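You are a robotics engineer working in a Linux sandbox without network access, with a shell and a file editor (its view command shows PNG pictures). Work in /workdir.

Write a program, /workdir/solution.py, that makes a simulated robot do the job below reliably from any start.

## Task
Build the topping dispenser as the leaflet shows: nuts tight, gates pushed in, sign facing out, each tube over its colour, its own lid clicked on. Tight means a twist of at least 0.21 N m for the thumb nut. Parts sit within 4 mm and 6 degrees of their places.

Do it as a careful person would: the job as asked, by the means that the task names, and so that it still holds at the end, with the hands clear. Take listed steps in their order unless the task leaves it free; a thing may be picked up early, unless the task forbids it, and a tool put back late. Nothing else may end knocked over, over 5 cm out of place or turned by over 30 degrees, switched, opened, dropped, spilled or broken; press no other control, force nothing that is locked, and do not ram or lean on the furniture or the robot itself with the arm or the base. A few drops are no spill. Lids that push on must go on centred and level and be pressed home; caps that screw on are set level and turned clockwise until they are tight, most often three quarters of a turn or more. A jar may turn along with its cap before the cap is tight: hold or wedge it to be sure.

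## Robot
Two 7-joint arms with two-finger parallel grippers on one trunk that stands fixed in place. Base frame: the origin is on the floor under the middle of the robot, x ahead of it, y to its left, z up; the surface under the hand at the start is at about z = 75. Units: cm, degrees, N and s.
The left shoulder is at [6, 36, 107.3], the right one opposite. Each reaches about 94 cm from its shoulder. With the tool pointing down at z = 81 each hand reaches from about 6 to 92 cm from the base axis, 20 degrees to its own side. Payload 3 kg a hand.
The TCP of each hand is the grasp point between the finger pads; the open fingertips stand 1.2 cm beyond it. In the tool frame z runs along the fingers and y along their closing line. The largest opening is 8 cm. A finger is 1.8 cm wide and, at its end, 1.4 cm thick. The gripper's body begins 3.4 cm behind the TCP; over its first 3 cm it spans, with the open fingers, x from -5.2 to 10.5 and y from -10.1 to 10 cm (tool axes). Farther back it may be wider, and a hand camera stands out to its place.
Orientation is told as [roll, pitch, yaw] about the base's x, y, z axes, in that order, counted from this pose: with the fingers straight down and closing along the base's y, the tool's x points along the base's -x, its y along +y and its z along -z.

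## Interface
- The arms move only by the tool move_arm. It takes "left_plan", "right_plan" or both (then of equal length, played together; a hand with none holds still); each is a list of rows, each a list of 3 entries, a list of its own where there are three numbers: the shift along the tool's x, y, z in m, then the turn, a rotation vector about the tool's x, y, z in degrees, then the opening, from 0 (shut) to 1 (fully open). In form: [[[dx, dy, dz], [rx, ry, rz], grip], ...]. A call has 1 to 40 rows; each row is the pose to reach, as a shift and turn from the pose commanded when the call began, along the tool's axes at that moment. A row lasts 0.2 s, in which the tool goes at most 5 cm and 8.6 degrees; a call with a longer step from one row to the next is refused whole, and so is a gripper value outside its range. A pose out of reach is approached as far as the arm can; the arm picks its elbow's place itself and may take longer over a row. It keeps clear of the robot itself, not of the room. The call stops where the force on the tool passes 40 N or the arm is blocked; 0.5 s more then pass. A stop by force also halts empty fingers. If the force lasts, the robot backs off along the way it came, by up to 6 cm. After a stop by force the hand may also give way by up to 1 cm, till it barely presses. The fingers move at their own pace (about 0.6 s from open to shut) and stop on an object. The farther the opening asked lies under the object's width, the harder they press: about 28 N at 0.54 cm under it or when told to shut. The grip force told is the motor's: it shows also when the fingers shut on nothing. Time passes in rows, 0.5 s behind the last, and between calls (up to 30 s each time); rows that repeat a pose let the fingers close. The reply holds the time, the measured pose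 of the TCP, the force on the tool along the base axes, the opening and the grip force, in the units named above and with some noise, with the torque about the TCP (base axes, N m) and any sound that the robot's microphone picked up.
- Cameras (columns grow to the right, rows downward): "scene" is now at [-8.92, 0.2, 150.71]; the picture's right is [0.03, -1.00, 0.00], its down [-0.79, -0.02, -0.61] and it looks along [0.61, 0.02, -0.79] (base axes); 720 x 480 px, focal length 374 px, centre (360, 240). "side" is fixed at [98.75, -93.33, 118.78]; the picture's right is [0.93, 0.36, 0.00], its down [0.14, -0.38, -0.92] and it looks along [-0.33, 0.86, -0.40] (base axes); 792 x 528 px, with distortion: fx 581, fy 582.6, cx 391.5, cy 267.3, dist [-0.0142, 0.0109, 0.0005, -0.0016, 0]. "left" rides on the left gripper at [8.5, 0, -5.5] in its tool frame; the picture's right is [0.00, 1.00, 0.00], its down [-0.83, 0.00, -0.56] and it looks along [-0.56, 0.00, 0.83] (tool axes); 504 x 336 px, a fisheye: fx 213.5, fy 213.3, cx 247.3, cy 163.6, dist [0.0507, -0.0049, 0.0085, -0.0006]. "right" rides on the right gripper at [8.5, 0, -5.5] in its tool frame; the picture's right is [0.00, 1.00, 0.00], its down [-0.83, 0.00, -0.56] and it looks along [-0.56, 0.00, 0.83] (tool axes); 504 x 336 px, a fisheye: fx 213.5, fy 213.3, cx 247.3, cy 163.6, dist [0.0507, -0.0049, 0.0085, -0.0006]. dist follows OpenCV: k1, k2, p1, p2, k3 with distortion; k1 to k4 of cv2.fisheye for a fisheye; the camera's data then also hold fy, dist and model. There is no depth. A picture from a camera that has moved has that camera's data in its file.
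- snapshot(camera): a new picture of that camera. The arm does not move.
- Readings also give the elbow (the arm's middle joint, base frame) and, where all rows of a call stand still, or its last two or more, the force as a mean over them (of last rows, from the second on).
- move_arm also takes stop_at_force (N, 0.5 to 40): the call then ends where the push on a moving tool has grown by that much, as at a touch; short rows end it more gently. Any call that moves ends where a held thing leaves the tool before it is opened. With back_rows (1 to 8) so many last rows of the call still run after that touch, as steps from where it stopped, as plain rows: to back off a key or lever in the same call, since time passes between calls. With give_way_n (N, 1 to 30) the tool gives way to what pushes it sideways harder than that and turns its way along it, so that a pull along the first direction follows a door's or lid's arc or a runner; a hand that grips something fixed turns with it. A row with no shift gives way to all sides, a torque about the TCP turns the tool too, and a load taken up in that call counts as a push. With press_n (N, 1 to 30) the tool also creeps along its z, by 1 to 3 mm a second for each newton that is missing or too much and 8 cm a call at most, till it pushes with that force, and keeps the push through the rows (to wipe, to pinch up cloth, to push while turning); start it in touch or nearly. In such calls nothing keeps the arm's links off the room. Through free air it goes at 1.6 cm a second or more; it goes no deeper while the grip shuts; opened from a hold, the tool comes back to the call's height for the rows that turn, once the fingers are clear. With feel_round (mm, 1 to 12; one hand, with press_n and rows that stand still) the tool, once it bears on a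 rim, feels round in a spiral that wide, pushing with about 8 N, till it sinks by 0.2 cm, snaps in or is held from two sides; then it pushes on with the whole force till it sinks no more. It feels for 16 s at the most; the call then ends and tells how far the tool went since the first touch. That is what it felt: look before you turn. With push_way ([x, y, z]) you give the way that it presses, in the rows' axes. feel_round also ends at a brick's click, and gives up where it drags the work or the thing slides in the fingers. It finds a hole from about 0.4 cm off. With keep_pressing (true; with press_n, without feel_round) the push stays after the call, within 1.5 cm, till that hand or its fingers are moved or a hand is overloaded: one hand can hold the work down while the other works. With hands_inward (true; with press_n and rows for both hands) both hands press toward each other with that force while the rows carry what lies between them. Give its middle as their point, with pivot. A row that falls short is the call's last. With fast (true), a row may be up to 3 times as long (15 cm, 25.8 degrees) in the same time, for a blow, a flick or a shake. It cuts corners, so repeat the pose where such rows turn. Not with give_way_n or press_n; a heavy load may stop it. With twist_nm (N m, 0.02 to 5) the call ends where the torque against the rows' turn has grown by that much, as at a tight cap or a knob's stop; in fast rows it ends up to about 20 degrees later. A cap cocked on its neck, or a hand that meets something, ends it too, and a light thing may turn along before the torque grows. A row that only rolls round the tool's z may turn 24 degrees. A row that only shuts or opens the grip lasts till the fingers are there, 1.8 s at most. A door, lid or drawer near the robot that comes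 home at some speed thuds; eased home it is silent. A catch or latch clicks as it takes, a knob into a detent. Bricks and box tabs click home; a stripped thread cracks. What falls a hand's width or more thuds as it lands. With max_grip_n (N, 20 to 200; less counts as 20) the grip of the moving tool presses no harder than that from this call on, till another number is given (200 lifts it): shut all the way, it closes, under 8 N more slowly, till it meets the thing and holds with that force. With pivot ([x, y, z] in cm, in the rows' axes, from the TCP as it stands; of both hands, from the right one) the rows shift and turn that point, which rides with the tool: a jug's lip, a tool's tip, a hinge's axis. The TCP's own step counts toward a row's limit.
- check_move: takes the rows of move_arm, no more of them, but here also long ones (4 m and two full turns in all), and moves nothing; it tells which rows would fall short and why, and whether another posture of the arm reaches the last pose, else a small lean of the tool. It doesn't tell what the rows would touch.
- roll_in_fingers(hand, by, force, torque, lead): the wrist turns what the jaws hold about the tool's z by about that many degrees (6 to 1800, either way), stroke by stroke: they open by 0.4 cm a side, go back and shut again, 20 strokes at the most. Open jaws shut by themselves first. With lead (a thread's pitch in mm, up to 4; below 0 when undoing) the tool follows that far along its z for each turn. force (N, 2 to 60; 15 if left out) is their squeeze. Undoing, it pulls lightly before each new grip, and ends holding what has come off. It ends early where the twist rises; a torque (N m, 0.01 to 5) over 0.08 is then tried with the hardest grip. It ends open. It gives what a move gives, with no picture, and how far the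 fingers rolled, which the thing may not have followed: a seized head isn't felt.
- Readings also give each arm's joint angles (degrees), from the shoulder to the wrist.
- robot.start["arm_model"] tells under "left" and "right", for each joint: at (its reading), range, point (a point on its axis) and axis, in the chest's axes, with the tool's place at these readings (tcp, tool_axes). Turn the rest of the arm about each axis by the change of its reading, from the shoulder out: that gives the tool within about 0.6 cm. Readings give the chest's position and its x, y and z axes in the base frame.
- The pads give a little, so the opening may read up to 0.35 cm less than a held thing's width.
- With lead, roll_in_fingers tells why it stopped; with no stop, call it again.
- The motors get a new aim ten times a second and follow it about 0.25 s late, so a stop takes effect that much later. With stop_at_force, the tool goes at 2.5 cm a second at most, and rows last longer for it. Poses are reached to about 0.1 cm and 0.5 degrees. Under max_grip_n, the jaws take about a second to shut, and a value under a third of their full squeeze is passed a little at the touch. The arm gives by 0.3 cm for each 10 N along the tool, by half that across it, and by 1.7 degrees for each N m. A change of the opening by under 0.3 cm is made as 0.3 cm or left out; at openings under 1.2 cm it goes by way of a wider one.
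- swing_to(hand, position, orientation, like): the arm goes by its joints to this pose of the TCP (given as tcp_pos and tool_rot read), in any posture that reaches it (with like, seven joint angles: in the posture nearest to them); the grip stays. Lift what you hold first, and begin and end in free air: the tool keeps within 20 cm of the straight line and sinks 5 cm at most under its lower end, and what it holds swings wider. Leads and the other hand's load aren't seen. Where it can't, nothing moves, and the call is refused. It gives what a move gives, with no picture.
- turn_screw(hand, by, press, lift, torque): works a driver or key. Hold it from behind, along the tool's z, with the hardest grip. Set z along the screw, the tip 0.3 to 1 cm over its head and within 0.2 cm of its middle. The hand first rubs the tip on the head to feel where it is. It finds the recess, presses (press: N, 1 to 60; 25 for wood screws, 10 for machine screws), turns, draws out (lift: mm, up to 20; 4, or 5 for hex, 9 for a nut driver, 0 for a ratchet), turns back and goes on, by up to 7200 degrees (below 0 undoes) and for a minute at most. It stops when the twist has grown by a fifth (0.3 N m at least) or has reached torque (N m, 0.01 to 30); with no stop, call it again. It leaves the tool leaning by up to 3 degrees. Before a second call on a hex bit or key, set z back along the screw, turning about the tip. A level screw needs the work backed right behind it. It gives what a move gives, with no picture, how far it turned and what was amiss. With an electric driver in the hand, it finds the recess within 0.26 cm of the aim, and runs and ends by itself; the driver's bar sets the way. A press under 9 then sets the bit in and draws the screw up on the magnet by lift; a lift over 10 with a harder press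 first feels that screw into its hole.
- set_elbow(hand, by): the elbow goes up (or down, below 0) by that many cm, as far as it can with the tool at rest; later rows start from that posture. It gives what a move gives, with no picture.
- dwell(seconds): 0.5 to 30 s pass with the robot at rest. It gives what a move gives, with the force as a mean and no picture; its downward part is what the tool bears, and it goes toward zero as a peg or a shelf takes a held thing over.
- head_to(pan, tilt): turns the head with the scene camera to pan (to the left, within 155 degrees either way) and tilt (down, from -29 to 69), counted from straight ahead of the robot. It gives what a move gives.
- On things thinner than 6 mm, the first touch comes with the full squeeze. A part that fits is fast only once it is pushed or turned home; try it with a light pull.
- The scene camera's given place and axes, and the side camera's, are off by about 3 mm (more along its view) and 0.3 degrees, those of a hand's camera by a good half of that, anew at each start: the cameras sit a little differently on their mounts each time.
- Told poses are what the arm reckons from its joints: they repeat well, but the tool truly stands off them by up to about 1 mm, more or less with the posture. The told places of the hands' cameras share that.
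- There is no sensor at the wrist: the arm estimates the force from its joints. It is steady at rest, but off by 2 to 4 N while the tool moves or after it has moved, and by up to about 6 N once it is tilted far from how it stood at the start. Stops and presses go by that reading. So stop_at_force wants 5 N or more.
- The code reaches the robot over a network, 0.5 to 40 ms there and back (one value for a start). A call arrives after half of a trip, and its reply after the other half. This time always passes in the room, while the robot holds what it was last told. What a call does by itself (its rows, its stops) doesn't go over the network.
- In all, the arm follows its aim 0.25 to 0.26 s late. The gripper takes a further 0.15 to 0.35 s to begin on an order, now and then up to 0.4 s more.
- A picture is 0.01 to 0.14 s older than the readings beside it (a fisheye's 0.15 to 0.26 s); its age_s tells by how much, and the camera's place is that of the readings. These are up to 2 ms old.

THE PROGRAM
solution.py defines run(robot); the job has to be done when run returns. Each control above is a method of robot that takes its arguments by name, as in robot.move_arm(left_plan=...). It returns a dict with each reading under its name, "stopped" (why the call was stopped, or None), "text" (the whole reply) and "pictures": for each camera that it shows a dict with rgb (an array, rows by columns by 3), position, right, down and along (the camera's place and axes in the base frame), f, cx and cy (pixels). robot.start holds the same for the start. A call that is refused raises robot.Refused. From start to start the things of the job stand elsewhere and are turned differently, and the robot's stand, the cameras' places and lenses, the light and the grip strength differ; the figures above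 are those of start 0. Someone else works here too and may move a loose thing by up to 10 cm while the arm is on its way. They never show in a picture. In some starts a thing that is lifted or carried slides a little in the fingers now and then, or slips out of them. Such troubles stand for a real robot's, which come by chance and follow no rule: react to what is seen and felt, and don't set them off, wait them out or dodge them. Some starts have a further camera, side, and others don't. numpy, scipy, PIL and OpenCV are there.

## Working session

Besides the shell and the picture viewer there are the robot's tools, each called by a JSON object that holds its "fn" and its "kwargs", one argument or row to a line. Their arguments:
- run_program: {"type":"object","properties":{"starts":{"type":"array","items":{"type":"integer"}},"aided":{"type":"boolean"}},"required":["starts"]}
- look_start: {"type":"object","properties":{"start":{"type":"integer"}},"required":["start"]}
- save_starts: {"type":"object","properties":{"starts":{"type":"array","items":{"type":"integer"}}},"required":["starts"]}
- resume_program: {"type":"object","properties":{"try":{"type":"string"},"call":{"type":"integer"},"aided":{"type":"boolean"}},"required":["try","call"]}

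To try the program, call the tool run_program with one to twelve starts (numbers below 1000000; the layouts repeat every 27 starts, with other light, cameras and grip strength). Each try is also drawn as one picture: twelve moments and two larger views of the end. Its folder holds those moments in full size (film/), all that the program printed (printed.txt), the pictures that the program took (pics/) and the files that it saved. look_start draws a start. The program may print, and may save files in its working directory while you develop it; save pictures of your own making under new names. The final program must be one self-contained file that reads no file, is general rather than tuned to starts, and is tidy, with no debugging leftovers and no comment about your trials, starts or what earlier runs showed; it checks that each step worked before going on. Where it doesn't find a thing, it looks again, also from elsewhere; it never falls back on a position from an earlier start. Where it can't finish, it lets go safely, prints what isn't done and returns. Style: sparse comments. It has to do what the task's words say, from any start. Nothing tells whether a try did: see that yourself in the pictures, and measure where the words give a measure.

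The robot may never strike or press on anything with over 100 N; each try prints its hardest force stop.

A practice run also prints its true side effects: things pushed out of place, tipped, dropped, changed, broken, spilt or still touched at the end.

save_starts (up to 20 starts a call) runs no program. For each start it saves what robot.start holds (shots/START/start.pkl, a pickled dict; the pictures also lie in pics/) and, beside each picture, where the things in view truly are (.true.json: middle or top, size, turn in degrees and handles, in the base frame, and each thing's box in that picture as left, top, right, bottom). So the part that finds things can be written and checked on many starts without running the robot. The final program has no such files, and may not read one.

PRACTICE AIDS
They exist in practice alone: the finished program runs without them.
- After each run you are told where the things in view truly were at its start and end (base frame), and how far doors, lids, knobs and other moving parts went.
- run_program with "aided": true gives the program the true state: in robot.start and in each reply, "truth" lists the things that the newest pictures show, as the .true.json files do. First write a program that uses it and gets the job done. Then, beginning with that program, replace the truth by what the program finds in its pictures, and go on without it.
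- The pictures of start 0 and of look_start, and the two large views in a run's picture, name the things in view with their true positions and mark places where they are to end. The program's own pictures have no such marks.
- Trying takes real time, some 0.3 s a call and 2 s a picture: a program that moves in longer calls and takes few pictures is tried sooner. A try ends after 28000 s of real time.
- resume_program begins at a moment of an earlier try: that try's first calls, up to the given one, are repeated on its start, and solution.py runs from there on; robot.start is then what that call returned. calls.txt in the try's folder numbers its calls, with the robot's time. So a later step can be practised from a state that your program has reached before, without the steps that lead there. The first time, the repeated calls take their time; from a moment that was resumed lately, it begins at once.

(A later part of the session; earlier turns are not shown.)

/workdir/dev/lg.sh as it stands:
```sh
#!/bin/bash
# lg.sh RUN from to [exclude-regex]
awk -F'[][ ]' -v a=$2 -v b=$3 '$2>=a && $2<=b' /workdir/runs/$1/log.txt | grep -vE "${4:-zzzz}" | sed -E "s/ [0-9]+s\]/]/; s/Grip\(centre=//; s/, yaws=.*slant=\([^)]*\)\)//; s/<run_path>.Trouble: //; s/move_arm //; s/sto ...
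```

```bash
cd /workdir && W=200 dev/lg.sh 039_start124 351 366 | head -50; ls runs/039_start124 | head -30 | tr '\n' ' '; grep -n "valve body" runs/039_start124/log.txt | head -12 | cut -c1-200
```

```text
[351] seated [ 0.13 0.05 -0.03 0.44 -0.25 0.11] 0.64
[351] STEP 11 valve body
[351] take valve body (91.46 29.37 75.00|43.1 t0.0) left (0, 0, 5.72), width=4.1 lean 30 7.86
[354] refit tube (89.40 20.64 75.00|0.0 t0.0) [ 0.04 -0.07 0. 0. 0. -0.01] 0.54
[354] refit valve body (91.52 29.38 75.00|44.3 t0.0) [0.06 0.01 0. 0. 0. 1.28] 0.67
[356] refit tube (89.37 20.83 75.00|-0.0 t0.0) [-0.02 0.19 0. 0. 0. -0.01] 0.47
[356] refit valve body (91.61 29.35 75.00|44.3 t0.0) [ 0.08 -0.03 0. 0. 0. -0.01] 0.61
[359] {stop: 6} left [91.61, 29.35, 80.72] F [-1.8, 0.4, -1.6] gap 5.69 
[361] gripped 4.03 20.8 [-1.2 0. 0. ] [ 0.01 -0.01 0.01 -0.01 -0.13 0.12]
[363] {} left [90.17, 28.42, 92.77] F [-1.5, -1.2, -1.6] gap 2.05 heard: thud | stopped in row 6 (left hand): the held thing left the tool; the commanded pose is now the measured one
[363] TROUBLE the valve body has slipped
[364] {max_grip_n: 200} left [90.17, 28.42, 92.78] F [-0.7, -0.6, -1.6] gap 3.02 heard: thud, thud
calls.txt film film.png jpg_00.pkl jpg_01.pkl jpg_02.pkl jpg_03.pkl jpg_04.pkl log.txt pics printed.txt solution.py state_01.pkl state_02.pkl state_03.pkl state_04.pkl state_05.pkl state_06.pkl state_07.pkl state_08.pkl state_09.pkl state_10.pkl state_11.pkl views.pkl 14:[34 181s]   refit valve body (40.51 41.87 75.00|45.3 t0.0) [0.03 0.03 0.   0.   0.   0.65] 0.61
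15:[34 183s]   refit valve body (55.87 55.08 75.00|174.0 t0.0) [-0.01 -0.02  0.    0.    0.    0.49] 0.64
18:[34 188s]   refit valve body (91.29 29.25 75.00|44.0 t0.0) [ 0.01  0.    0.    0.    0.   -0.3 ] 0.65
243:[304 1345s] STEP 9 valve body
244:[304 1346s]  take valve body (40.55 41.93 75.00|44.8 t0.0) left Grip(centre=(0, 0, 3.7), width=5.0, yaws=(0,), cost=-3, play=1.6, pitches=(-180, 180), rough=False, slant=(0, 0, 0)) lean 10 -0.87
246:[307 1352s]   refit valve body (40.52 41.91 75.00|45.1 t0.0) [-0.03 -0.02  0.    0.    0.    0.3 ] 0.71
247:[309 1354s]   refit valve body (40.55 41.97 75.00|45.0 t0.0) [ 0.03  0.07  0.    0.    0.   -0.06] 0.65
261:[327 1389s] STEP 10 valve body
262:[327 1390s]  take valve body (55.93 55.22 75.00|174.4 t0.0) left Grip(centre=(0, 0, 3.7), width=4.8, yaws=(90,), cost=-3, play=1.6, pitches=(-180, 180), rough=False, slant=(0, 0, 0)) lean 0 0.01
264:[330 1397s]   refit valve body (55.90 55.19 75.00|174.1 t0.0) [-0.03 -0.02  0.    0.    0.   -0.24] 0.60
265:[332 1399s]   refit valve body (55.87 55.25 75.00|174.2 t0.0) [-0.03  0.06  0.    0.    0.    0.05] 0.65
279:[351 1440s] STEP 11 valve body
```

View /workdir/runs/039_start124/film.png

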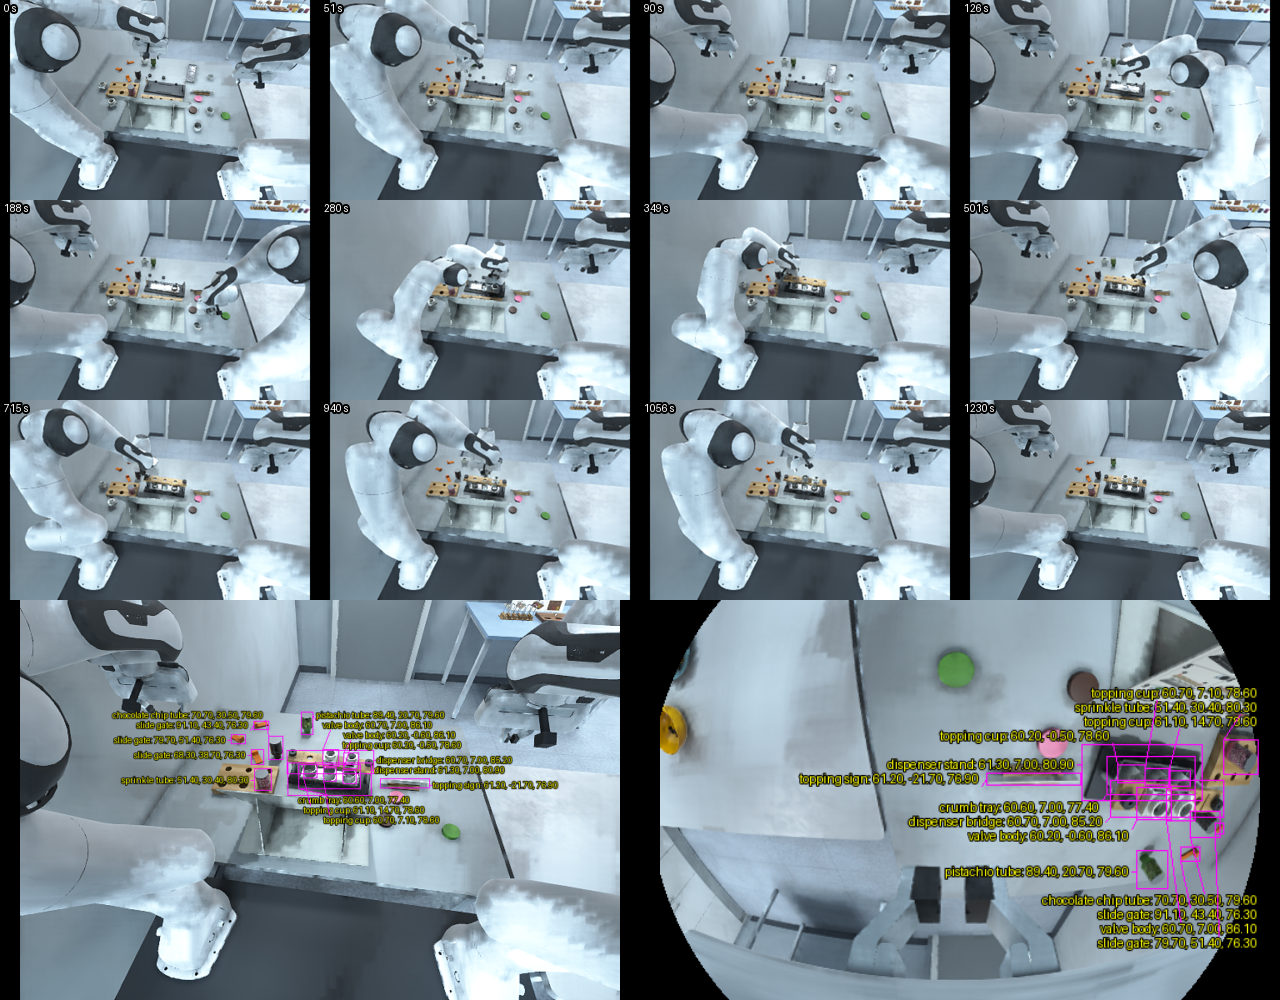

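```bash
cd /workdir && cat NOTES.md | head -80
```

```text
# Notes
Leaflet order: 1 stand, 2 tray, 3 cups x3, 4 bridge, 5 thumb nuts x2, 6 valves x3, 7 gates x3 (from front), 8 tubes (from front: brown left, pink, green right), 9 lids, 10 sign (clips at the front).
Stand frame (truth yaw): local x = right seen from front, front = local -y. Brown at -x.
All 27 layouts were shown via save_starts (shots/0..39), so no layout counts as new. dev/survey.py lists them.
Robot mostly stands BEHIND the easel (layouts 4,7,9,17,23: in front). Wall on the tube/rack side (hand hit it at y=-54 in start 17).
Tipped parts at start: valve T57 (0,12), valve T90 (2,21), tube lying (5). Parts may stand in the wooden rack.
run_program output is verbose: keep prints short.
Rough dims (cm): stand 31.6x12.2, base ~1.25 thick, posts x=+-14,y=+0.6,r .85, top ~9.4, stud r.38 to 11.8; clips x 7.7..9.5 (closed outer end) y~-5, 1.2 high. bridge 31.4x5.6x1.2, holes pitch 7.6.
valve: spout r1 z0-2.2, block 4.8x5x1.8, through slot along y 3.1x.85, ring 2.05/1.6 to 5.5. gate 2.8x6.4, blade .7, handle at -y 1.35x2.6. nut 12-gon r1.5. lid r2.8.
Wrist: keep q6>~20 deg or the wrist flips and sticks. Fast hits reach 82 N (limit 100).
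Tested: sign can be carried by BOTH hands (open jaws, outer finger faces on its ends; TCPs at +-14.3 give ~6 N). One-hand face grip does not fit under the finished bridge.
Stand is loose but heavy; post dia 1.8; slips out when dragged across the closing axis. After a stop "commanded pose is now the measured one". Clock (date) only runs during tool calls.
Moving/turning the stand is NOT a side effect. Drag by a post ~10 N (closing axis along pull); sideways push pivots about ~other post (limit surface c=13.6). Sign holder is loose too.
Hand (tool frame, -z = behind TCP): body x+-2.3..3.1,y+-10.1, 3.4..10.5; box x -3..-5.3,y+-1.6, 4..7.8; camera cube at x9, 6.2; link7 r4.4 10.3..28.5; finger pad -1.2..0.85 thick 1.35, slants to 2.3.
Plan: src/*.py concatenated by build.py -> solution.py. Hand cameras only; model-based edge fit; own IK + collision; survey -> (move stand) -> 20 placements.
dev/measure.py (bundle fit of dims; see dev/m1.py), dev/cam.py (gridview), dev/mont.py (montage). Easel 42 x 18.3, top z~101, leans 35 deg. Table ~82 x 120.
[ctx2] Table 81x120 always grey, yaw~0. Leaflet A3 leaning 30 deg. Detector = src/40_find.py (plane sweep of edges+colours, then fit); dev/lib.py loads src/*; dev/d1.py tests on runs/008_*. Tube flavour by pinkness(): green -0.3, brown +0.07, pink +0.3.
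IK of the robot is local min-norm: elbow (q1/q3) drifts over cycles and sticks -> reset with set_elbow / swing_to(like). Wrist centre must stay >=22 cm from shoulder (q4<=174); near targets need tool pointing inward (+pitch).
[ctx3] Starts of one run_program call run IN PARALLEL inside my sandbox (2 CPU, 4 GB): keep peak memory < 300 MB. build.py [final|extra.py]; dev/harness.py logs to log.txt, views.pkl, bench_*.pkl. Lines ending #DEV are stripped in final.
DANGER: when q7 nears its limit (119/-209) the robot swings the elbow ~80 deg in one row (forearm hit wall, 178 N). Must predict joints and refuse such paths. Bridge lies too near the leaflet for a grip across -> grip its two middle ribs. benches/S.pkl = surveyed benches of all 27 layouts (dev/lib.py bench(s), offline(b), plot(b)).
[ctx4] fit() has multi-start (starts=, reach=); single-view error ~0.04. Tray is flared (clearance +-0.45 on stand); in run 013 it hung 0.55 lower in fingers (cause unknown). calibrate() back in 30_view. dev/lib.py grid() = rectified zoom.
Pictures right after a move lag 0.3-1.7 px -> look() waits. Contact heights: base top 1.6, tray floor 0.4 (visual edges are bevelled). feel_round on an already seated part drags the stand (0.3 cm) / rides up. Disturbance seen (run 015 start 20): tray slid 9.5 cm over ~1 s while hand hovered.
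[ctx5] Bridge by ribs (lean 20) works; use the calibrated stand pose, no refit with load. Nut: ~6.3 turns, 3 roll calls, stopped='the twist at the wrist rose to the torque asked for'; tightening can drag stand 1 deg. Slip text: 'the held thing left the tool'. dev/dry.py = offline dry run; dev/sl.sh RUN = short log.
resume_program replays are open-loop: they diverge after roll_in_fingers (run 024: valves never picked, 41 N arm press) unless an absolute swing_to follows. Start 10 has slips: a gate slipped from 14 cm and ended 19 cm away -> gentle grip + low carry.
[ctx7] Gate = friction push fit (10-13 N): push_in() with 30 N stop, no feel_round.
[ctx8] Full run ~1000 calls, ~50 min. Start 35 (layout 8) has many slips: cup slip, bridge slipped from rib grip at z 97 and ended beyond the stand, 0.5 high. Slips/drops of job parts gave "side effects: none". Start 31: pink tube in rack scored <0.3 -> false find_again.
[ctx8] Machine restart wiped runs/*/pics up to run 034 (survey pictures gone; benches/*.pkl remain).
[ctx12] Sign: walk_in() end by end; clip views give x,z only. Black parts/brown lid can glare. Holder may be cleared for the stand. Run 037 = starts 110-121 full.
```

```bash
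cd /workdir && sed -n 95,359p src/50_arm.py
```

```text
            offset = flange - WRIST_OFFSET * crank - self.shoulder
            reach, out = np.linalg.norm(offset), unit(offset * (1, 1, 0))
            corner = np.arccos(np.clip((FOREARM ** 2 + reach ** 2 - UPPER_ARM ** 2) / (2 * FOREARM * reach), -1, 1))
            dip = corner - np.arcsin(offset[2] / reach)
            bend = np.arctan2(-along[2], along @ out) - dip - FOREARM_KINK
            slope = dip + FOREARM_KINK + min(bend - 0.2, 0)
            forearm = np.cos(slope) * out - np.sin(slope) * UP
            crank = unit(forearm - along * (forearm @ along))
        wrist = self.shoulder + offset
        elbow = wrist + FOREARM * (np.sin(dip) * UP - np.cos(dip) * out)
        left = np.array([-out[1], out[0], 0])
        lift = np.degrees(np.arctan2((elbow - self.shoulder) @ out, elbow[2] - self.shoulder[2])) - 14.6
        twist = np.degrees(np.arctan2(along @ left, -along @ (np.sin(slope) * out + np.cos(slope) * UP)))
        roll = np.degrees(np.arctan2(-crank @ pose[:3, 1], -crank @ pose[:3, 0]))
        joints = [-self.side * np.degrees(np.arctan2(out[1], out[0])), lift, 0, 90 + np.degrees(slope) - lift,
                  -self.side * twist, np.degrees(np.arccos(forearm @ along)), wrapped(self.side * roll + 45) - 45]
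        slack = min(71.7 - reach, reach - 23.5, (np.degrees(bend) - 10) / 3, (80 - abs(twist)) / 5,
                    (140 - joints[5]) / 3, (154 - abs(joints[6] + 45)) / 4)
        return joints, slack, (elbow, wrist, forearm)

    def slack(self, pose):
        return self.posture(pose)[1]

    def chain(self, joints):
        """The tool's pose, and a point and the axis of each joint."""
        frame, points, axes = shift(*self.rig.reply["chest position"]), [], []
        for point, axis, angle in zip(self.model["point"], self.model["axis"], joints - self.model["at"]):
            points.append(apply(frame, point))
            axes.append(frame[:3, :3] @ axis)
            frame = frame @ shift(*point) @ turn(*axis * angle) @ shift(*-point)
        tool = shift(*self.model["tcp"])
        tool[:3, :3] = self.model["tool_axes"].T
        return frame @ tool, np.array(points), np.array(axes)

    def follow(self, path):
        """The arm's places along a path as the robot's least joint motion leads it, or None near a limit.

        At a joint's limit the robot would throw its elbow aside.
        """
        joints, arms = self.reading("joint angles"), []
        if max(apart(self.pose, path[0])) > 10:
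            joints = np.array(self.posture(path[0])[0])
        low, high = self.model["range"].T
        margins = np.minimum(JOINT_MARGINS, np.minimum(joints - low, high - joints) - 1.5).clip(-0.5)
        for pose in path:
            for _ in range(2 if arms else 6):
                tool, points, axes = self.chain(joints)
                jacobian = np.vstack([np.radians(np.cross(axes, tool[:3, 3] - points)).T, axes.T])
                joints = joints + jacobian.T @ np.linalg.solve(jacobian @ jacobian.T + 1e-4 * np.eye(6),
                                                               difference(tool, pose))
            if (np.minimum(joints - low, high - joints) < margins).any():
                return None
            arms.append((points[3], points[4], axes[4] * np.sign(axes[4] @ (points[4] - points[3]))))
        return arms

    def balls(self, pose, gap, arm=None):
        elbow, wrist, forearm = arm or self.posture(pose)[2]
        aside = self.side * unit(np.cross(pose[:3, 2], forearm))
        link = np.column_stack([wrist + FOREARM_BALLS[:, :2] @ [-forearm, aside], FOREARM_BALLS[:, 2]])
        hand = hand_balls(round(gap, 1)).copy()
        hand[:, :3] = apply(pose, hand[:, :3])
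        return np.vstack([hand, link, balls(elbow + np.outer((-5, 0, 5), unit(np.cross(wrist - elbow, forearm))), 7.3)])


class Rig:
    """The robot: its plain moves, its pictures and its ways round the things on the bench."""

    def __init__(self, robot):
        self.robot, self.reply = robot, dict(robot.start)
        self.hands = [Hand(self, "left"), Hand(self, "right")]
        self.bench, self.lost, self.heard = None, [], ""

    def other(self, hand):
        return self.hands[hand is self.hands[0]]

    def call(self, control, **arguments):
        try:
            reply = getattr(self.robot, control)(**arguments)
        except self.robot.Refused as refusal:
            raise Trouble(f"{control} was refused: {refusal}") from None
        self.reply.update(reply)
        self.heard += "".join(line for line in reply["text"].splitlines() if line.startswith("heard"))
        for hand in self.hands:
            if hand.load:
                self.bench.relocate(hand.load, hand.pose @ hand.hold)
        return reply

    def plans(self, paths):
        length, plans = max(map(len, paths.values())), {}
        for hand, path in paths.items():
            back = inverse(hand.pose)
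            steps = [back @ path[min(k, len(path) - 1)] for k in range(length)]
            plans[f"{hand.name}_plan"] = [[(step[:3, 3] / 100).tolist(), rotvec(step).tolist(),
                                           float(np.clip(hand.opening / FULLY_OPEN, 0, 1))] for step in steps]
        return plans

    def safe(self, hand, path, room):
        """Whether a path keeps the joints off their limits and the arm off the tall things."""
        arms = hand.follow(path)
        if not arms or not self.bench:
            return bool(arms)
        rooms = [self.rooms(hand.balls(pose, 0, arm)[-ARM_BALLS:], self.bench.tall).min() for pose, arm in zip(path, arms)]
        return min(rooms) > min(room, rooms[0] - 0.2)

    def play(self, paths, **options):
        """Runs the hands along their paths. Tells whether a touch that was asked for has ended the move."""
        for hand, path in paths.items():
            if not self.safe(hand, [hand.pose] + path, 0.2):
                self.raise_elbow(hand, 0)
                if not self.safe(hand, [hand.pose] + path, -0.4):
                    hand.failures.append(path[-1])
                    raise Trouble("a move wouldn't be safe for the arm")
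        for first in range(0, max(map(len, paths.values())), 40):
            part = {hand: path[first:first + 40] or [hand.pose] for hand, path in paths.items()}
            reply = self.call("move_arm", **self.plans(part), **options)
            stopped = reply["stopped"]
            for hand in paths:
                if hand.load and (hand.gap < 0.35 * hand.grip.width or "left the tool" in (stopped or "")):
                    self.bench.drop(hand.load)
                    self.lost.append(hand.load)
                    hand.load = None
                    raise Trouble(f"the {self.lost[-1].kind.name} has slipped")
            if "out of reach" in reply["text"]:
                raise Trouble("a pose was out of reach")
            if stopped and not options:
                raise Trouble(f"a move was stopped: {stopped}")
            if stopped:
                return True
        return False

    def move(self, hand, goal, step=2.5, **options):
        return self.play({hand: between(hand.pose, goal, step, 7)}, **options)

    def settle_at(self, hand, goal, points=((0, 0, 0),), way=UP):
        """Moves to a pose, and again till some points in the tool frame are on their lines along the way."""
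        for tolerance in (0.05, 0.05, 0.06, 0.07, 0.08, 0.1):
            self.move(hand, goal)
            error = np.linalg.norm(np.cross(apply(hand.pose, points) - apply(goal, points), way), axis=1).max()
            if error < tolerance:
                break
        if tolerance > 0.07: log("   settle", tolerance, error)  #DEV

    def set_jaws(self, hand, opening, squeeze=FIRM):
        hand.opening = min(opening, FULLY_OPEN)
        self.play({hand: [hand.pose] * 3}, max_grip_n=squeeze)

    def carry(self, team, path, **options):
        return self.play({hand: [pose @ offset for pose in path] for hand, offset in team.items()}, **options)

    def look(self, hand):
        time.sleep(PICTURE_AGE)
        picture = self.call("snapshot", camera=hand.name)["pictures"][hand.name]
        view = View(picture, hand.pose, hand.mount, hand.gap, hand.grey)
        view.carried = [(hand.load.kind.shape, hand.load.pose)] if hand.load else []
        return view

    def rooms(self, own, things):
        """The distances of some balls, up to 3 cm, from each thing. Those of the fingers count threefold."""
        rooms = np.full(len(things), 3.0)
        for k, thing in enumerate(things):
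            offsets = own[:, :3] - thing.centre
            near = own[np.einsum("ij,ij->i", offsets, offsets) < (thing.kind.shape.radius + own[:, 3] + 3) ** 2]
            if len(near):
                rooms[k] = ((thing.distance(near[:, :3]) - near[:, 3]) * np.where(near[:, 3], 1, 3)).min(initial=3)
        return rooms

    def free_above(self, own, things, room):
        """Whether some balls have room on their way straight up."""
        return all(self.rooms(own + (0, 0, height, 0), things).min() > room for height in spread(0, 12, 1.2))

    def arms_apart(self, poses):
        return clearance(*[coarse(hand.balls(poses.get(hand, hand.pose), hand.opening)) for hand in self.hands])

    def route(self, team, start, goal, load=None, hold=np.eye(4)):
        """A frame's way up, across and down that keeps clear of everything, or None.

        The team tells where each tool is in that frame, and the hold where the load is.
        """
        carried = [load, *self.bench.riders(load)] if load else []
        things = [self.bench.wall, *self.bench.others(*carried)]
        cargo = np.vstack([np.zeros((0, 3))] + [apply(hold @ inverse(load.pose), thing.surface(300)) for thing in carried])

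        def room(pose, arms, level=False):
            tools = {hand: pose @ offset for hand, offset in team.items()}
            own = [hand.balls(tools[hand], max(hand.gap, hand.opening), arm) + (0, 0, 0, 0.01 * level)
                   for hand, arm in zip(team, arms)]
            return min(*self.rooms(np.vstack(own + [balls(apply(pose, cargo), 0.01)]), things), self.arms_apart(tools))

        def passes(before, state, need, level):
            space, midway = room(*state, level), nudged(before, difference(before, state[0]) / 2)
            return space > need and (space == 3 or room(midway, state[1], level) > need)

        def slack(pose):
            return min(hand.slack(pose @ offset) for hand, offset in team.items())

        def rise(pose, height):
            way = between(pose, raised(pose, max(height - pose[2, 3], 0)), 2.6 * pace, 7)
            return list(itertools.takewhile(lambda each: slack(each) > least_slack + 0.1, [pose] + way))

        lowest = TABLE_Z + (2 + max(pose[2, 3] - apply(pose, cargo)[:, 2].min() for pose in (start, goal)) if load else 14.5)
        least_slack, pace = min(0, slack(start) - 0.2, slack(goal) - 0.2), 1 / len(team)
        home = np.mean([hand.shoulder[:2] for hand in team], axis=0) * 0.6 + (56, 0)
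        for detour, height, long_way in itertools.product((0, 0.4, 1), lowest + RISES, (0, 1)):
            up, down = rise(start, height), rise(goal, height)[::-1]
            across = between(up[-1], down[0], (2.8 if detour else 3.8) * pace, 7.5 * pace, long_way)
            if detour:
                bulge = ((*home, height) - across[len(across) // 2][:3, 3]) * (detour, detour, 1)
                across += [across[-1]] * int(np.linalg.norm(bulge) * 2 - len(across))
                across = [shift(*bulge * np.sin(np.pi * k / len(across))) @ pose for k, pose in enumerate(across, 1)]
            up, down = up[1:], down[1:]
            path = [start] + up + across + down
            if all(slack(pose) > least_slack for pose in path):
                arms = [hand.follow([pose @ offset for pose in path]) for hand, offset in team.items()]
                if all(arms):
                    states = list(zip(path, zip(*arms)))
                    aloft = min(room(*states[k], True) for k in (len(up), -len(down) - 1))
                    needs = ([(min(0.2, room(*states[0]) - 0.3), False)] * len(up)
                             + [(np.clip(aloft - 0.3, 0.2, 1.2), True)] * len(across)
                             + [(np.clip(room(*states[-1]) - 0.3, 0, 0.2), False)] * len(down))
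                    if all(passes(before, state, *need) for before, state, need in zip(path, states[1:], needs)):
                        return path[1:]
        return None

    def stops(self, hand, start, goal, load=None, hold=np.eye(4)):
        """The poses at which a hand halts on its way to a goal, to bring its elbow up again, or None."""
        for stops in ([goal], [raised(goal, 11), goal], [raised(start, 11), raised(goal, 11), goal], [hand.rest, goal]):
            if all(hand.slack(stop) > 0 for stop in stops[:-1]) and all(
                    self.route(hand.alone, *leg, load, hold) for leg in zip([start] + stops, stops)):
                return stops
        return None

    def raise_elbow(self, hand, tolerance=0.7):
        upright = hand.posture(hand.pose)[2]
        if (upright[0][2] - hand.chain(hand.reading("joint angles"))[1][3, 2] > tolerance
                and self.rooms(hand.balls(hand.pose, 0)[-ARM_BALLS:], [self.bench.wall, *self.bench.things]).min() > 0.5):
            self.call("set_elbow", hand=hand.name, by=15)
            log("   elbow", hand.chain(hand.reading("joint angles"))[1][3] - upright[0], hand.reading("joint angles"))  #DEV

    def travel(self, hand, goal, opening=None):
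        self.raise_elbow(hand)
        for stop in self.stops(hand, hand.pose, goal, hand.load, hand.hold) or [goal]:
            path = self.route(hand.alone, hand.pose, stop, hand.load, hand.hold)
            if path is None:
                raise Trouble(f"the {hand.name} hand has no free way")
            self.play({hand: path + [stop]})
            self.raise_elbow(hand)
        if opening not in (None, hand.opening):
            self.set_jaws(hand, opening)

    def park(self, hand):
        if max(apart(hand.pose, hand.rest)) > 3:
            self.travel(hand, hand.rest)
        if np.abs(hand.reading("joint angles") - hand.posture(hand.rest)[0]).max() > 15:
            self.straighten(hand, hand.rest[:3, 3])

    def straighten(self, hand, position):
        """Points the tool straight down in free air, with the elbow up."""
        self.call("swing_to", hand=hand.name, position=position.tolist(), orientation=[0, 0, 0],
                  like=[float(angle) for angle in hand.posture(pointing_down(position))[0]])

    def make_ready(self, hand):
        """Gets the other arm out of the way, and straightens this one if its elbow has wandered."""
        self.park(self.other(hand))
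        if abs(hand.reading("joint angles")[2]) > 25:
            self.park(hand)
```

```bash
cd /workdir && W=230 dev/lg.sh 039_start127 671 805 "refit (stand|bridge)" | head -60
```

```text
[671] seated [-0.09 0.21 0.11 0.39 0.14 -0. ] 0.66
[671] STEP 16 tube
[671] take tube (38.62 40.07 75.00|-0.0 t0.0) left (0, 0, 7.4), width=5.0 lean 10 1.50
[673] {max_grip_n: 200} left [38.46, 40.0, 92.71] F [-0.6, 1.4, 1.3] gap 8.00 stops so far: 1, the hardest at 40 N
[674] refit tube (50.06 39.32 75.65|-0.0 t0.0) [ 0.14 -0.18 0. 0. 0. -0. ] 0.62
[674] refit tube (38.56 40.03 75.00|-0.0 t0.0) [-0.05 -0.03 0. 0. 0. -0. ] 0.53
[676] refit tube (50.05 39.27 75.65|-0.0 t0.0) [-0.01 -0.05 0. 0. 0. -0.01] 0.50
[676] refit tube (38.62 40.02 75.00|-0.0 t0.0) [ 0.06 -0.01 0. 0. 0. -0. ] 0.55
[677] {max_grip_n: 200} left [38.56, 40.02, 87.64] F [-1.4, 2.6, 2.3] gap 6.60 stops so far: 1, the hardest at 40 N
[679] {stop: 6} left [38.56, 40.0, 82.38] F [-0.4, 2.4, 3.1] gap 6.60 stops so far: 1, the hardest at 40 N
[682] {max_grip_n: 20} left [38.64, 40.01, 82.46] F [-1.7, 4.0, 1.1] gap 4.99 stops so far: 1, the hardest at 40 N
[682] gripped 4.99 19.0 [-1.7 4. 1.1] [ 0.02 -0.01 0.06 0.28 -0. 0.27]
[684] {} left [50.49, 24.83, 94.3] F [-1.3, 1.2, 1.1] gap 3.80 stops so far: 1, the hardest at 40 N | stopped in row 8 (left hand): the held thing left the tool; the commanded pose is now the measured one
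[684] TROUBLE the tube has slipped
[685] {max_grip_n: 200} left [50.48, 24.83, 94.3] F [-2.3, 2.3, 0.3] gap 4.78 stops so far: 1, the hardest at 40 N
[687] {max_grip_n: 200} right [46.05, -36.9, 112.14] F [-0.4, 0.4, -1.3] gap 1.48 stops so far: 1, the hardest at 40 N
[691] {max_grip_n: 200} left [62.97, 10.08, 108.01] F [-1.1, 3.4, 0.1] gap 8.00 stops so far: 1, the hardest at 40 N
[702] refit tube (50.07 39.52 75.65|-0.0 t0.0) [ 0.02 0.24 0. 0. 0. -0.01] 0.60
[702] searched tube [50.48 24.82 79.55] [((44.60 27.90 77.45|-179.8 t90.0), 0.33), ((44.69 31.72 75.00|0.0 t0.0), 0.29), ((42.94 27.77 80.20|106.3 t90.0), 0.24), ((50.02 25.22 75.00|40.5 t0.1), 0.14), ((44.60 27.90 77.45|-179.8 t9
[708] searched tube [59.08 5.41 81.55] [((60.41 6.81 77.00|0.0 t0.0), 0.34), ((55.33 0.65 75.00|0.0 t0.0), 0.33), ((59.53 5.94 79.05|-56.5 t90.0), 0.32), ((50.17 25.23 75.00|40.5 t0.1), 0.13), ((60.41 6.81 77.00|0.0 t0.0), 0.34)]
[708] searched tube [43.83 31.63 77.45] [((44.62 27.41 77.45|-179.7 t90.0), 0.32), ((44.70 31.73 75.00|0.0 t0.0), 0.3), ((42.88 28.00 80.20|105.9 t90.0), 0.25), ((50.17 25.23 75.00|40.5 t0.1), 0.13), ((60.41 6.81 77.00|0.0 t0.0), 
[714] searched tube [67.69 13.1 81.15] [((60.68 7.00 77.00|-0.0 t0.0), 0.32), ((63.35 5.73 77.00|-0.0 t0.0), 0.28), ((67.92 13.39 76.60|-0.0 t0.0), 0.18), ((50.12 25.21 75.00|40.5 t0.1), 0.14), ((60.41 6.81 77.00|0.0 t0.0), 0.34)]
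[717] swing_to {hand: left, position: [46.0, 50.0, 112.0], orientation: [0, 0, 0], like: [-19.3, -23.67, 0.0, 135.37, -0.0, 68.3, -19.3]} left [45.98, 50.01, 111.95] F [0.3, 2.3, 1.9] gap 8.00 stops so far: 1, the hardest at 40 N
[743] searched tube [24.7 31.11 77.95] [((23.13 24.66 77.95|173.2 t90.0), 0.32), ((30.35 23.37 77.95|-92.8 t90.0), 0.32), ((22.42 25.91 77.45|166.2 t90.0), 0.31), ((50.12 25.21 75.00|40.5 t0.1), 0.14), ((60.41 6.81 77.00|0.0 t0.0)
[743] searched tube [55.49 1.39 81.15] [((57.40 -0.94 85.60|-0.0 t0.0), 0.31), ((60.85 6.48 76.60|-0.0 t0.0), 0.3), ((57.38 1.12 77.45|-92.5 t90.0), 0.29), ((50.12 25.21 75.00|40.5 t0.1), 0.14), ((60.41 6.81 77.00|0.0 t0.0), 0.34)
[750] searched tube [57.4 -0.92 90.15] [((56.09 -0.73 75.00|0.0 t0.0), 0.36), ((55.47 1.31 76.60|-0.0 t0.0), 0.34), ((57.41 1.45 77.45|-89.7 t90.0), 0.33), ((50.12 25.21 75.00|40.5 t0.1), 0.14), ((56.09 -0.73 75.00|0.0 t0.0), 0.36
[750] take tube (56.09 -0.73 75.00|0.0 t0.0) right (0.9, 0, 8.4), width=5.0 lean 30 15.76
[752] refit tube (56.03 -0.57 75.00|0.0 t0.0) [-0.06 0.16 0. 0. 0. -0. ] 0.19
[758] refit green lid (52.06 -14.00 75.00|-0.0 t0.0) [0.21 0.17 0. 0. 0. 0. ] 0.73
[758] searched tube [56.09 -0.73 79.55] [((57.29 0.71 77.45|-91.3 t90.0), 0.33), ((56.17 5.05 76.60|-0.0 t0.0), 0.32), ((54.56 -1.42 75.00|0.0 t0.0), 0.31), ((57.02 -0.87 75.00|0.0 t0.0), 0.38), ((57.02 -0.87 75.00|0.0 t0.0), 0.38
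[758] searched tube [52.69 0.43 77.45] [((57.30 0.66 77.45|-91.5 t90.0), 0.34), ((56.27 7.36 76.60|0.0 t0.0), 0.32), ((56.24 5.06 76.60|0.0 t0.0), 0.32), ((57.02 -0.87 75.00|0.0 t0.0), 0.38), ((57.02 -0.87 75.00|0.0 t0.0), 0.38)]
[758] searched tube [56.25 5.05 81.15] [((57.30 0.69 77.45|-91.4 t90.0), 0.34), ((54.87 -0.32 76.60|0.0 t0.0), 0.34), ((55.85 5.29 76.60|0.0 t0.0), 0.31), ((57.02 -0.87 75.00|0.0 t0.0), 0.38), ((57.02 -0.87 75.00|0.0 t0.0), 0.38)]
[765] searched tube [57.99 18.49 81.15] [((58.52 18.27 76.60|0.0 t0.0), 0.36), ((57.72 15.19 76.60|0.0 t0.0), 0.34), ((59.56 24.23 75.00|-0.0 t0.0), 0.32), ((56.90 -0.91 75.00|0.0 t0.0), 0.32), ((57.02 -0.87 75.00|0.0 t0.0), 0.38)
[792] searched tube [24.7 32.49 77.95] [((23.30 25.69 77.45|174.7 t90.0), 0.34), ((23.92 24.74 77.95|176.9 t90.0), 0.31), ((23.86 26.68 75.50|-0.0 t0.0), 0.27), ((56.90 -0.91 75.00|0.0 t0.0), 0.32), ((57.02 -0.87 75.00|0.0 t0.0), 
[798] refit tube (50.12 39.43 75.65|-0.0 t0.0) [ 0.05 -0.08 0. 0. 0. -0. ] 0.61
[798] searched tube [44.76 30.96 79.55] [((45.74 29.39 77.45|-161.5 t90.0), 0.29), ((44.87 30.89 75.00|-0.0 t0.0), 0.26), ((34.43 25.84 77.95|160.5 t90.0), 0.25), ((56.90 -0.91 75.00|0.0 t0.0), 0.32), ((57.02 -0.87 75.00|0.0 t0.0)
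[798] searched tube [27.02 32.42 80.05] [((23.46 24.82 77.95|177.4 t90.0), 0.33), ((23.28 25.67 77.45|176.6 t90.0), 0.32), ((23.89 26.85 75.00|-0.0 t0.0), 0.27), ((56.90 -0.91 75.00|0.0 t0.0), 0.32), ((57.02 -0.87 75.00|0.0 t0.0),
[798] TROUBLE there is no way to take the tube
[804] TROUBLE there is no way to take the tube
```

```bash
cd /workdir && ls runs/039_start127/film; cat dev/ov.py | head -40; grep -n "snapshot" runs/039_start127/calls.txt | awk -F: '$1>690 && $1<712' | cut -c1-100
```

```text
00_0s.png
01_65s.png
02_125s.png
03_199s.png
04_314s.png
05_497s.png
06_716s.png
07_995s.png
08_1234s.png
09_1521s.png
10_1784s.png
11_2144s.png
exec(open('/workdir/dev/lib.py').read())
# ov.py run calls... [box=l,t,r,b] [s=2] [c=2] [raw=1]
o=dict(a.split('=') for a in sys.argv if '=' in a); R=records(sys.argv[1]); ims=[]
for c in [int(a) for a in sys.argv[2:] if '=' not in a]:
    c=min(R,key=lambda k:abs(k-c)); v,b=rview(R[c]); im=overlay(v,[] if 'raw' in o else [t for t in b.things if np.linalg.norm(t.centre-v.eye)<float(o.get('d',35))],int(o.get('s',2)),eval(o.get('box','None')),float(o.get('g',.7)))
    cv2.putText(im,str(c),(5,18),0,.6,(0,255,255),2); ims.append(im)
mont(ims,'/tmp/m.png',min(len(ims),int(o.get('c',2))))
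692:692 1592.9 s snapshot
694:694 1596.6 s snapshot
696:696 1603.4 s snapshot
698:698 1607.2 s snapshot
700:700 1610.9 s snapshot
702:702 1616.5 s snapshot
704:704 1625.5 s snapshot
706:706 1629.2 s snapshot
708:708 1634.8 s snapshot
710:710 1645.4 s snapshot
```

```bash
cd /workdir && python dev/ov.py 039_start127 674 698 700 702 s=1 c=2 raw=1
```

```text
(no output)
```

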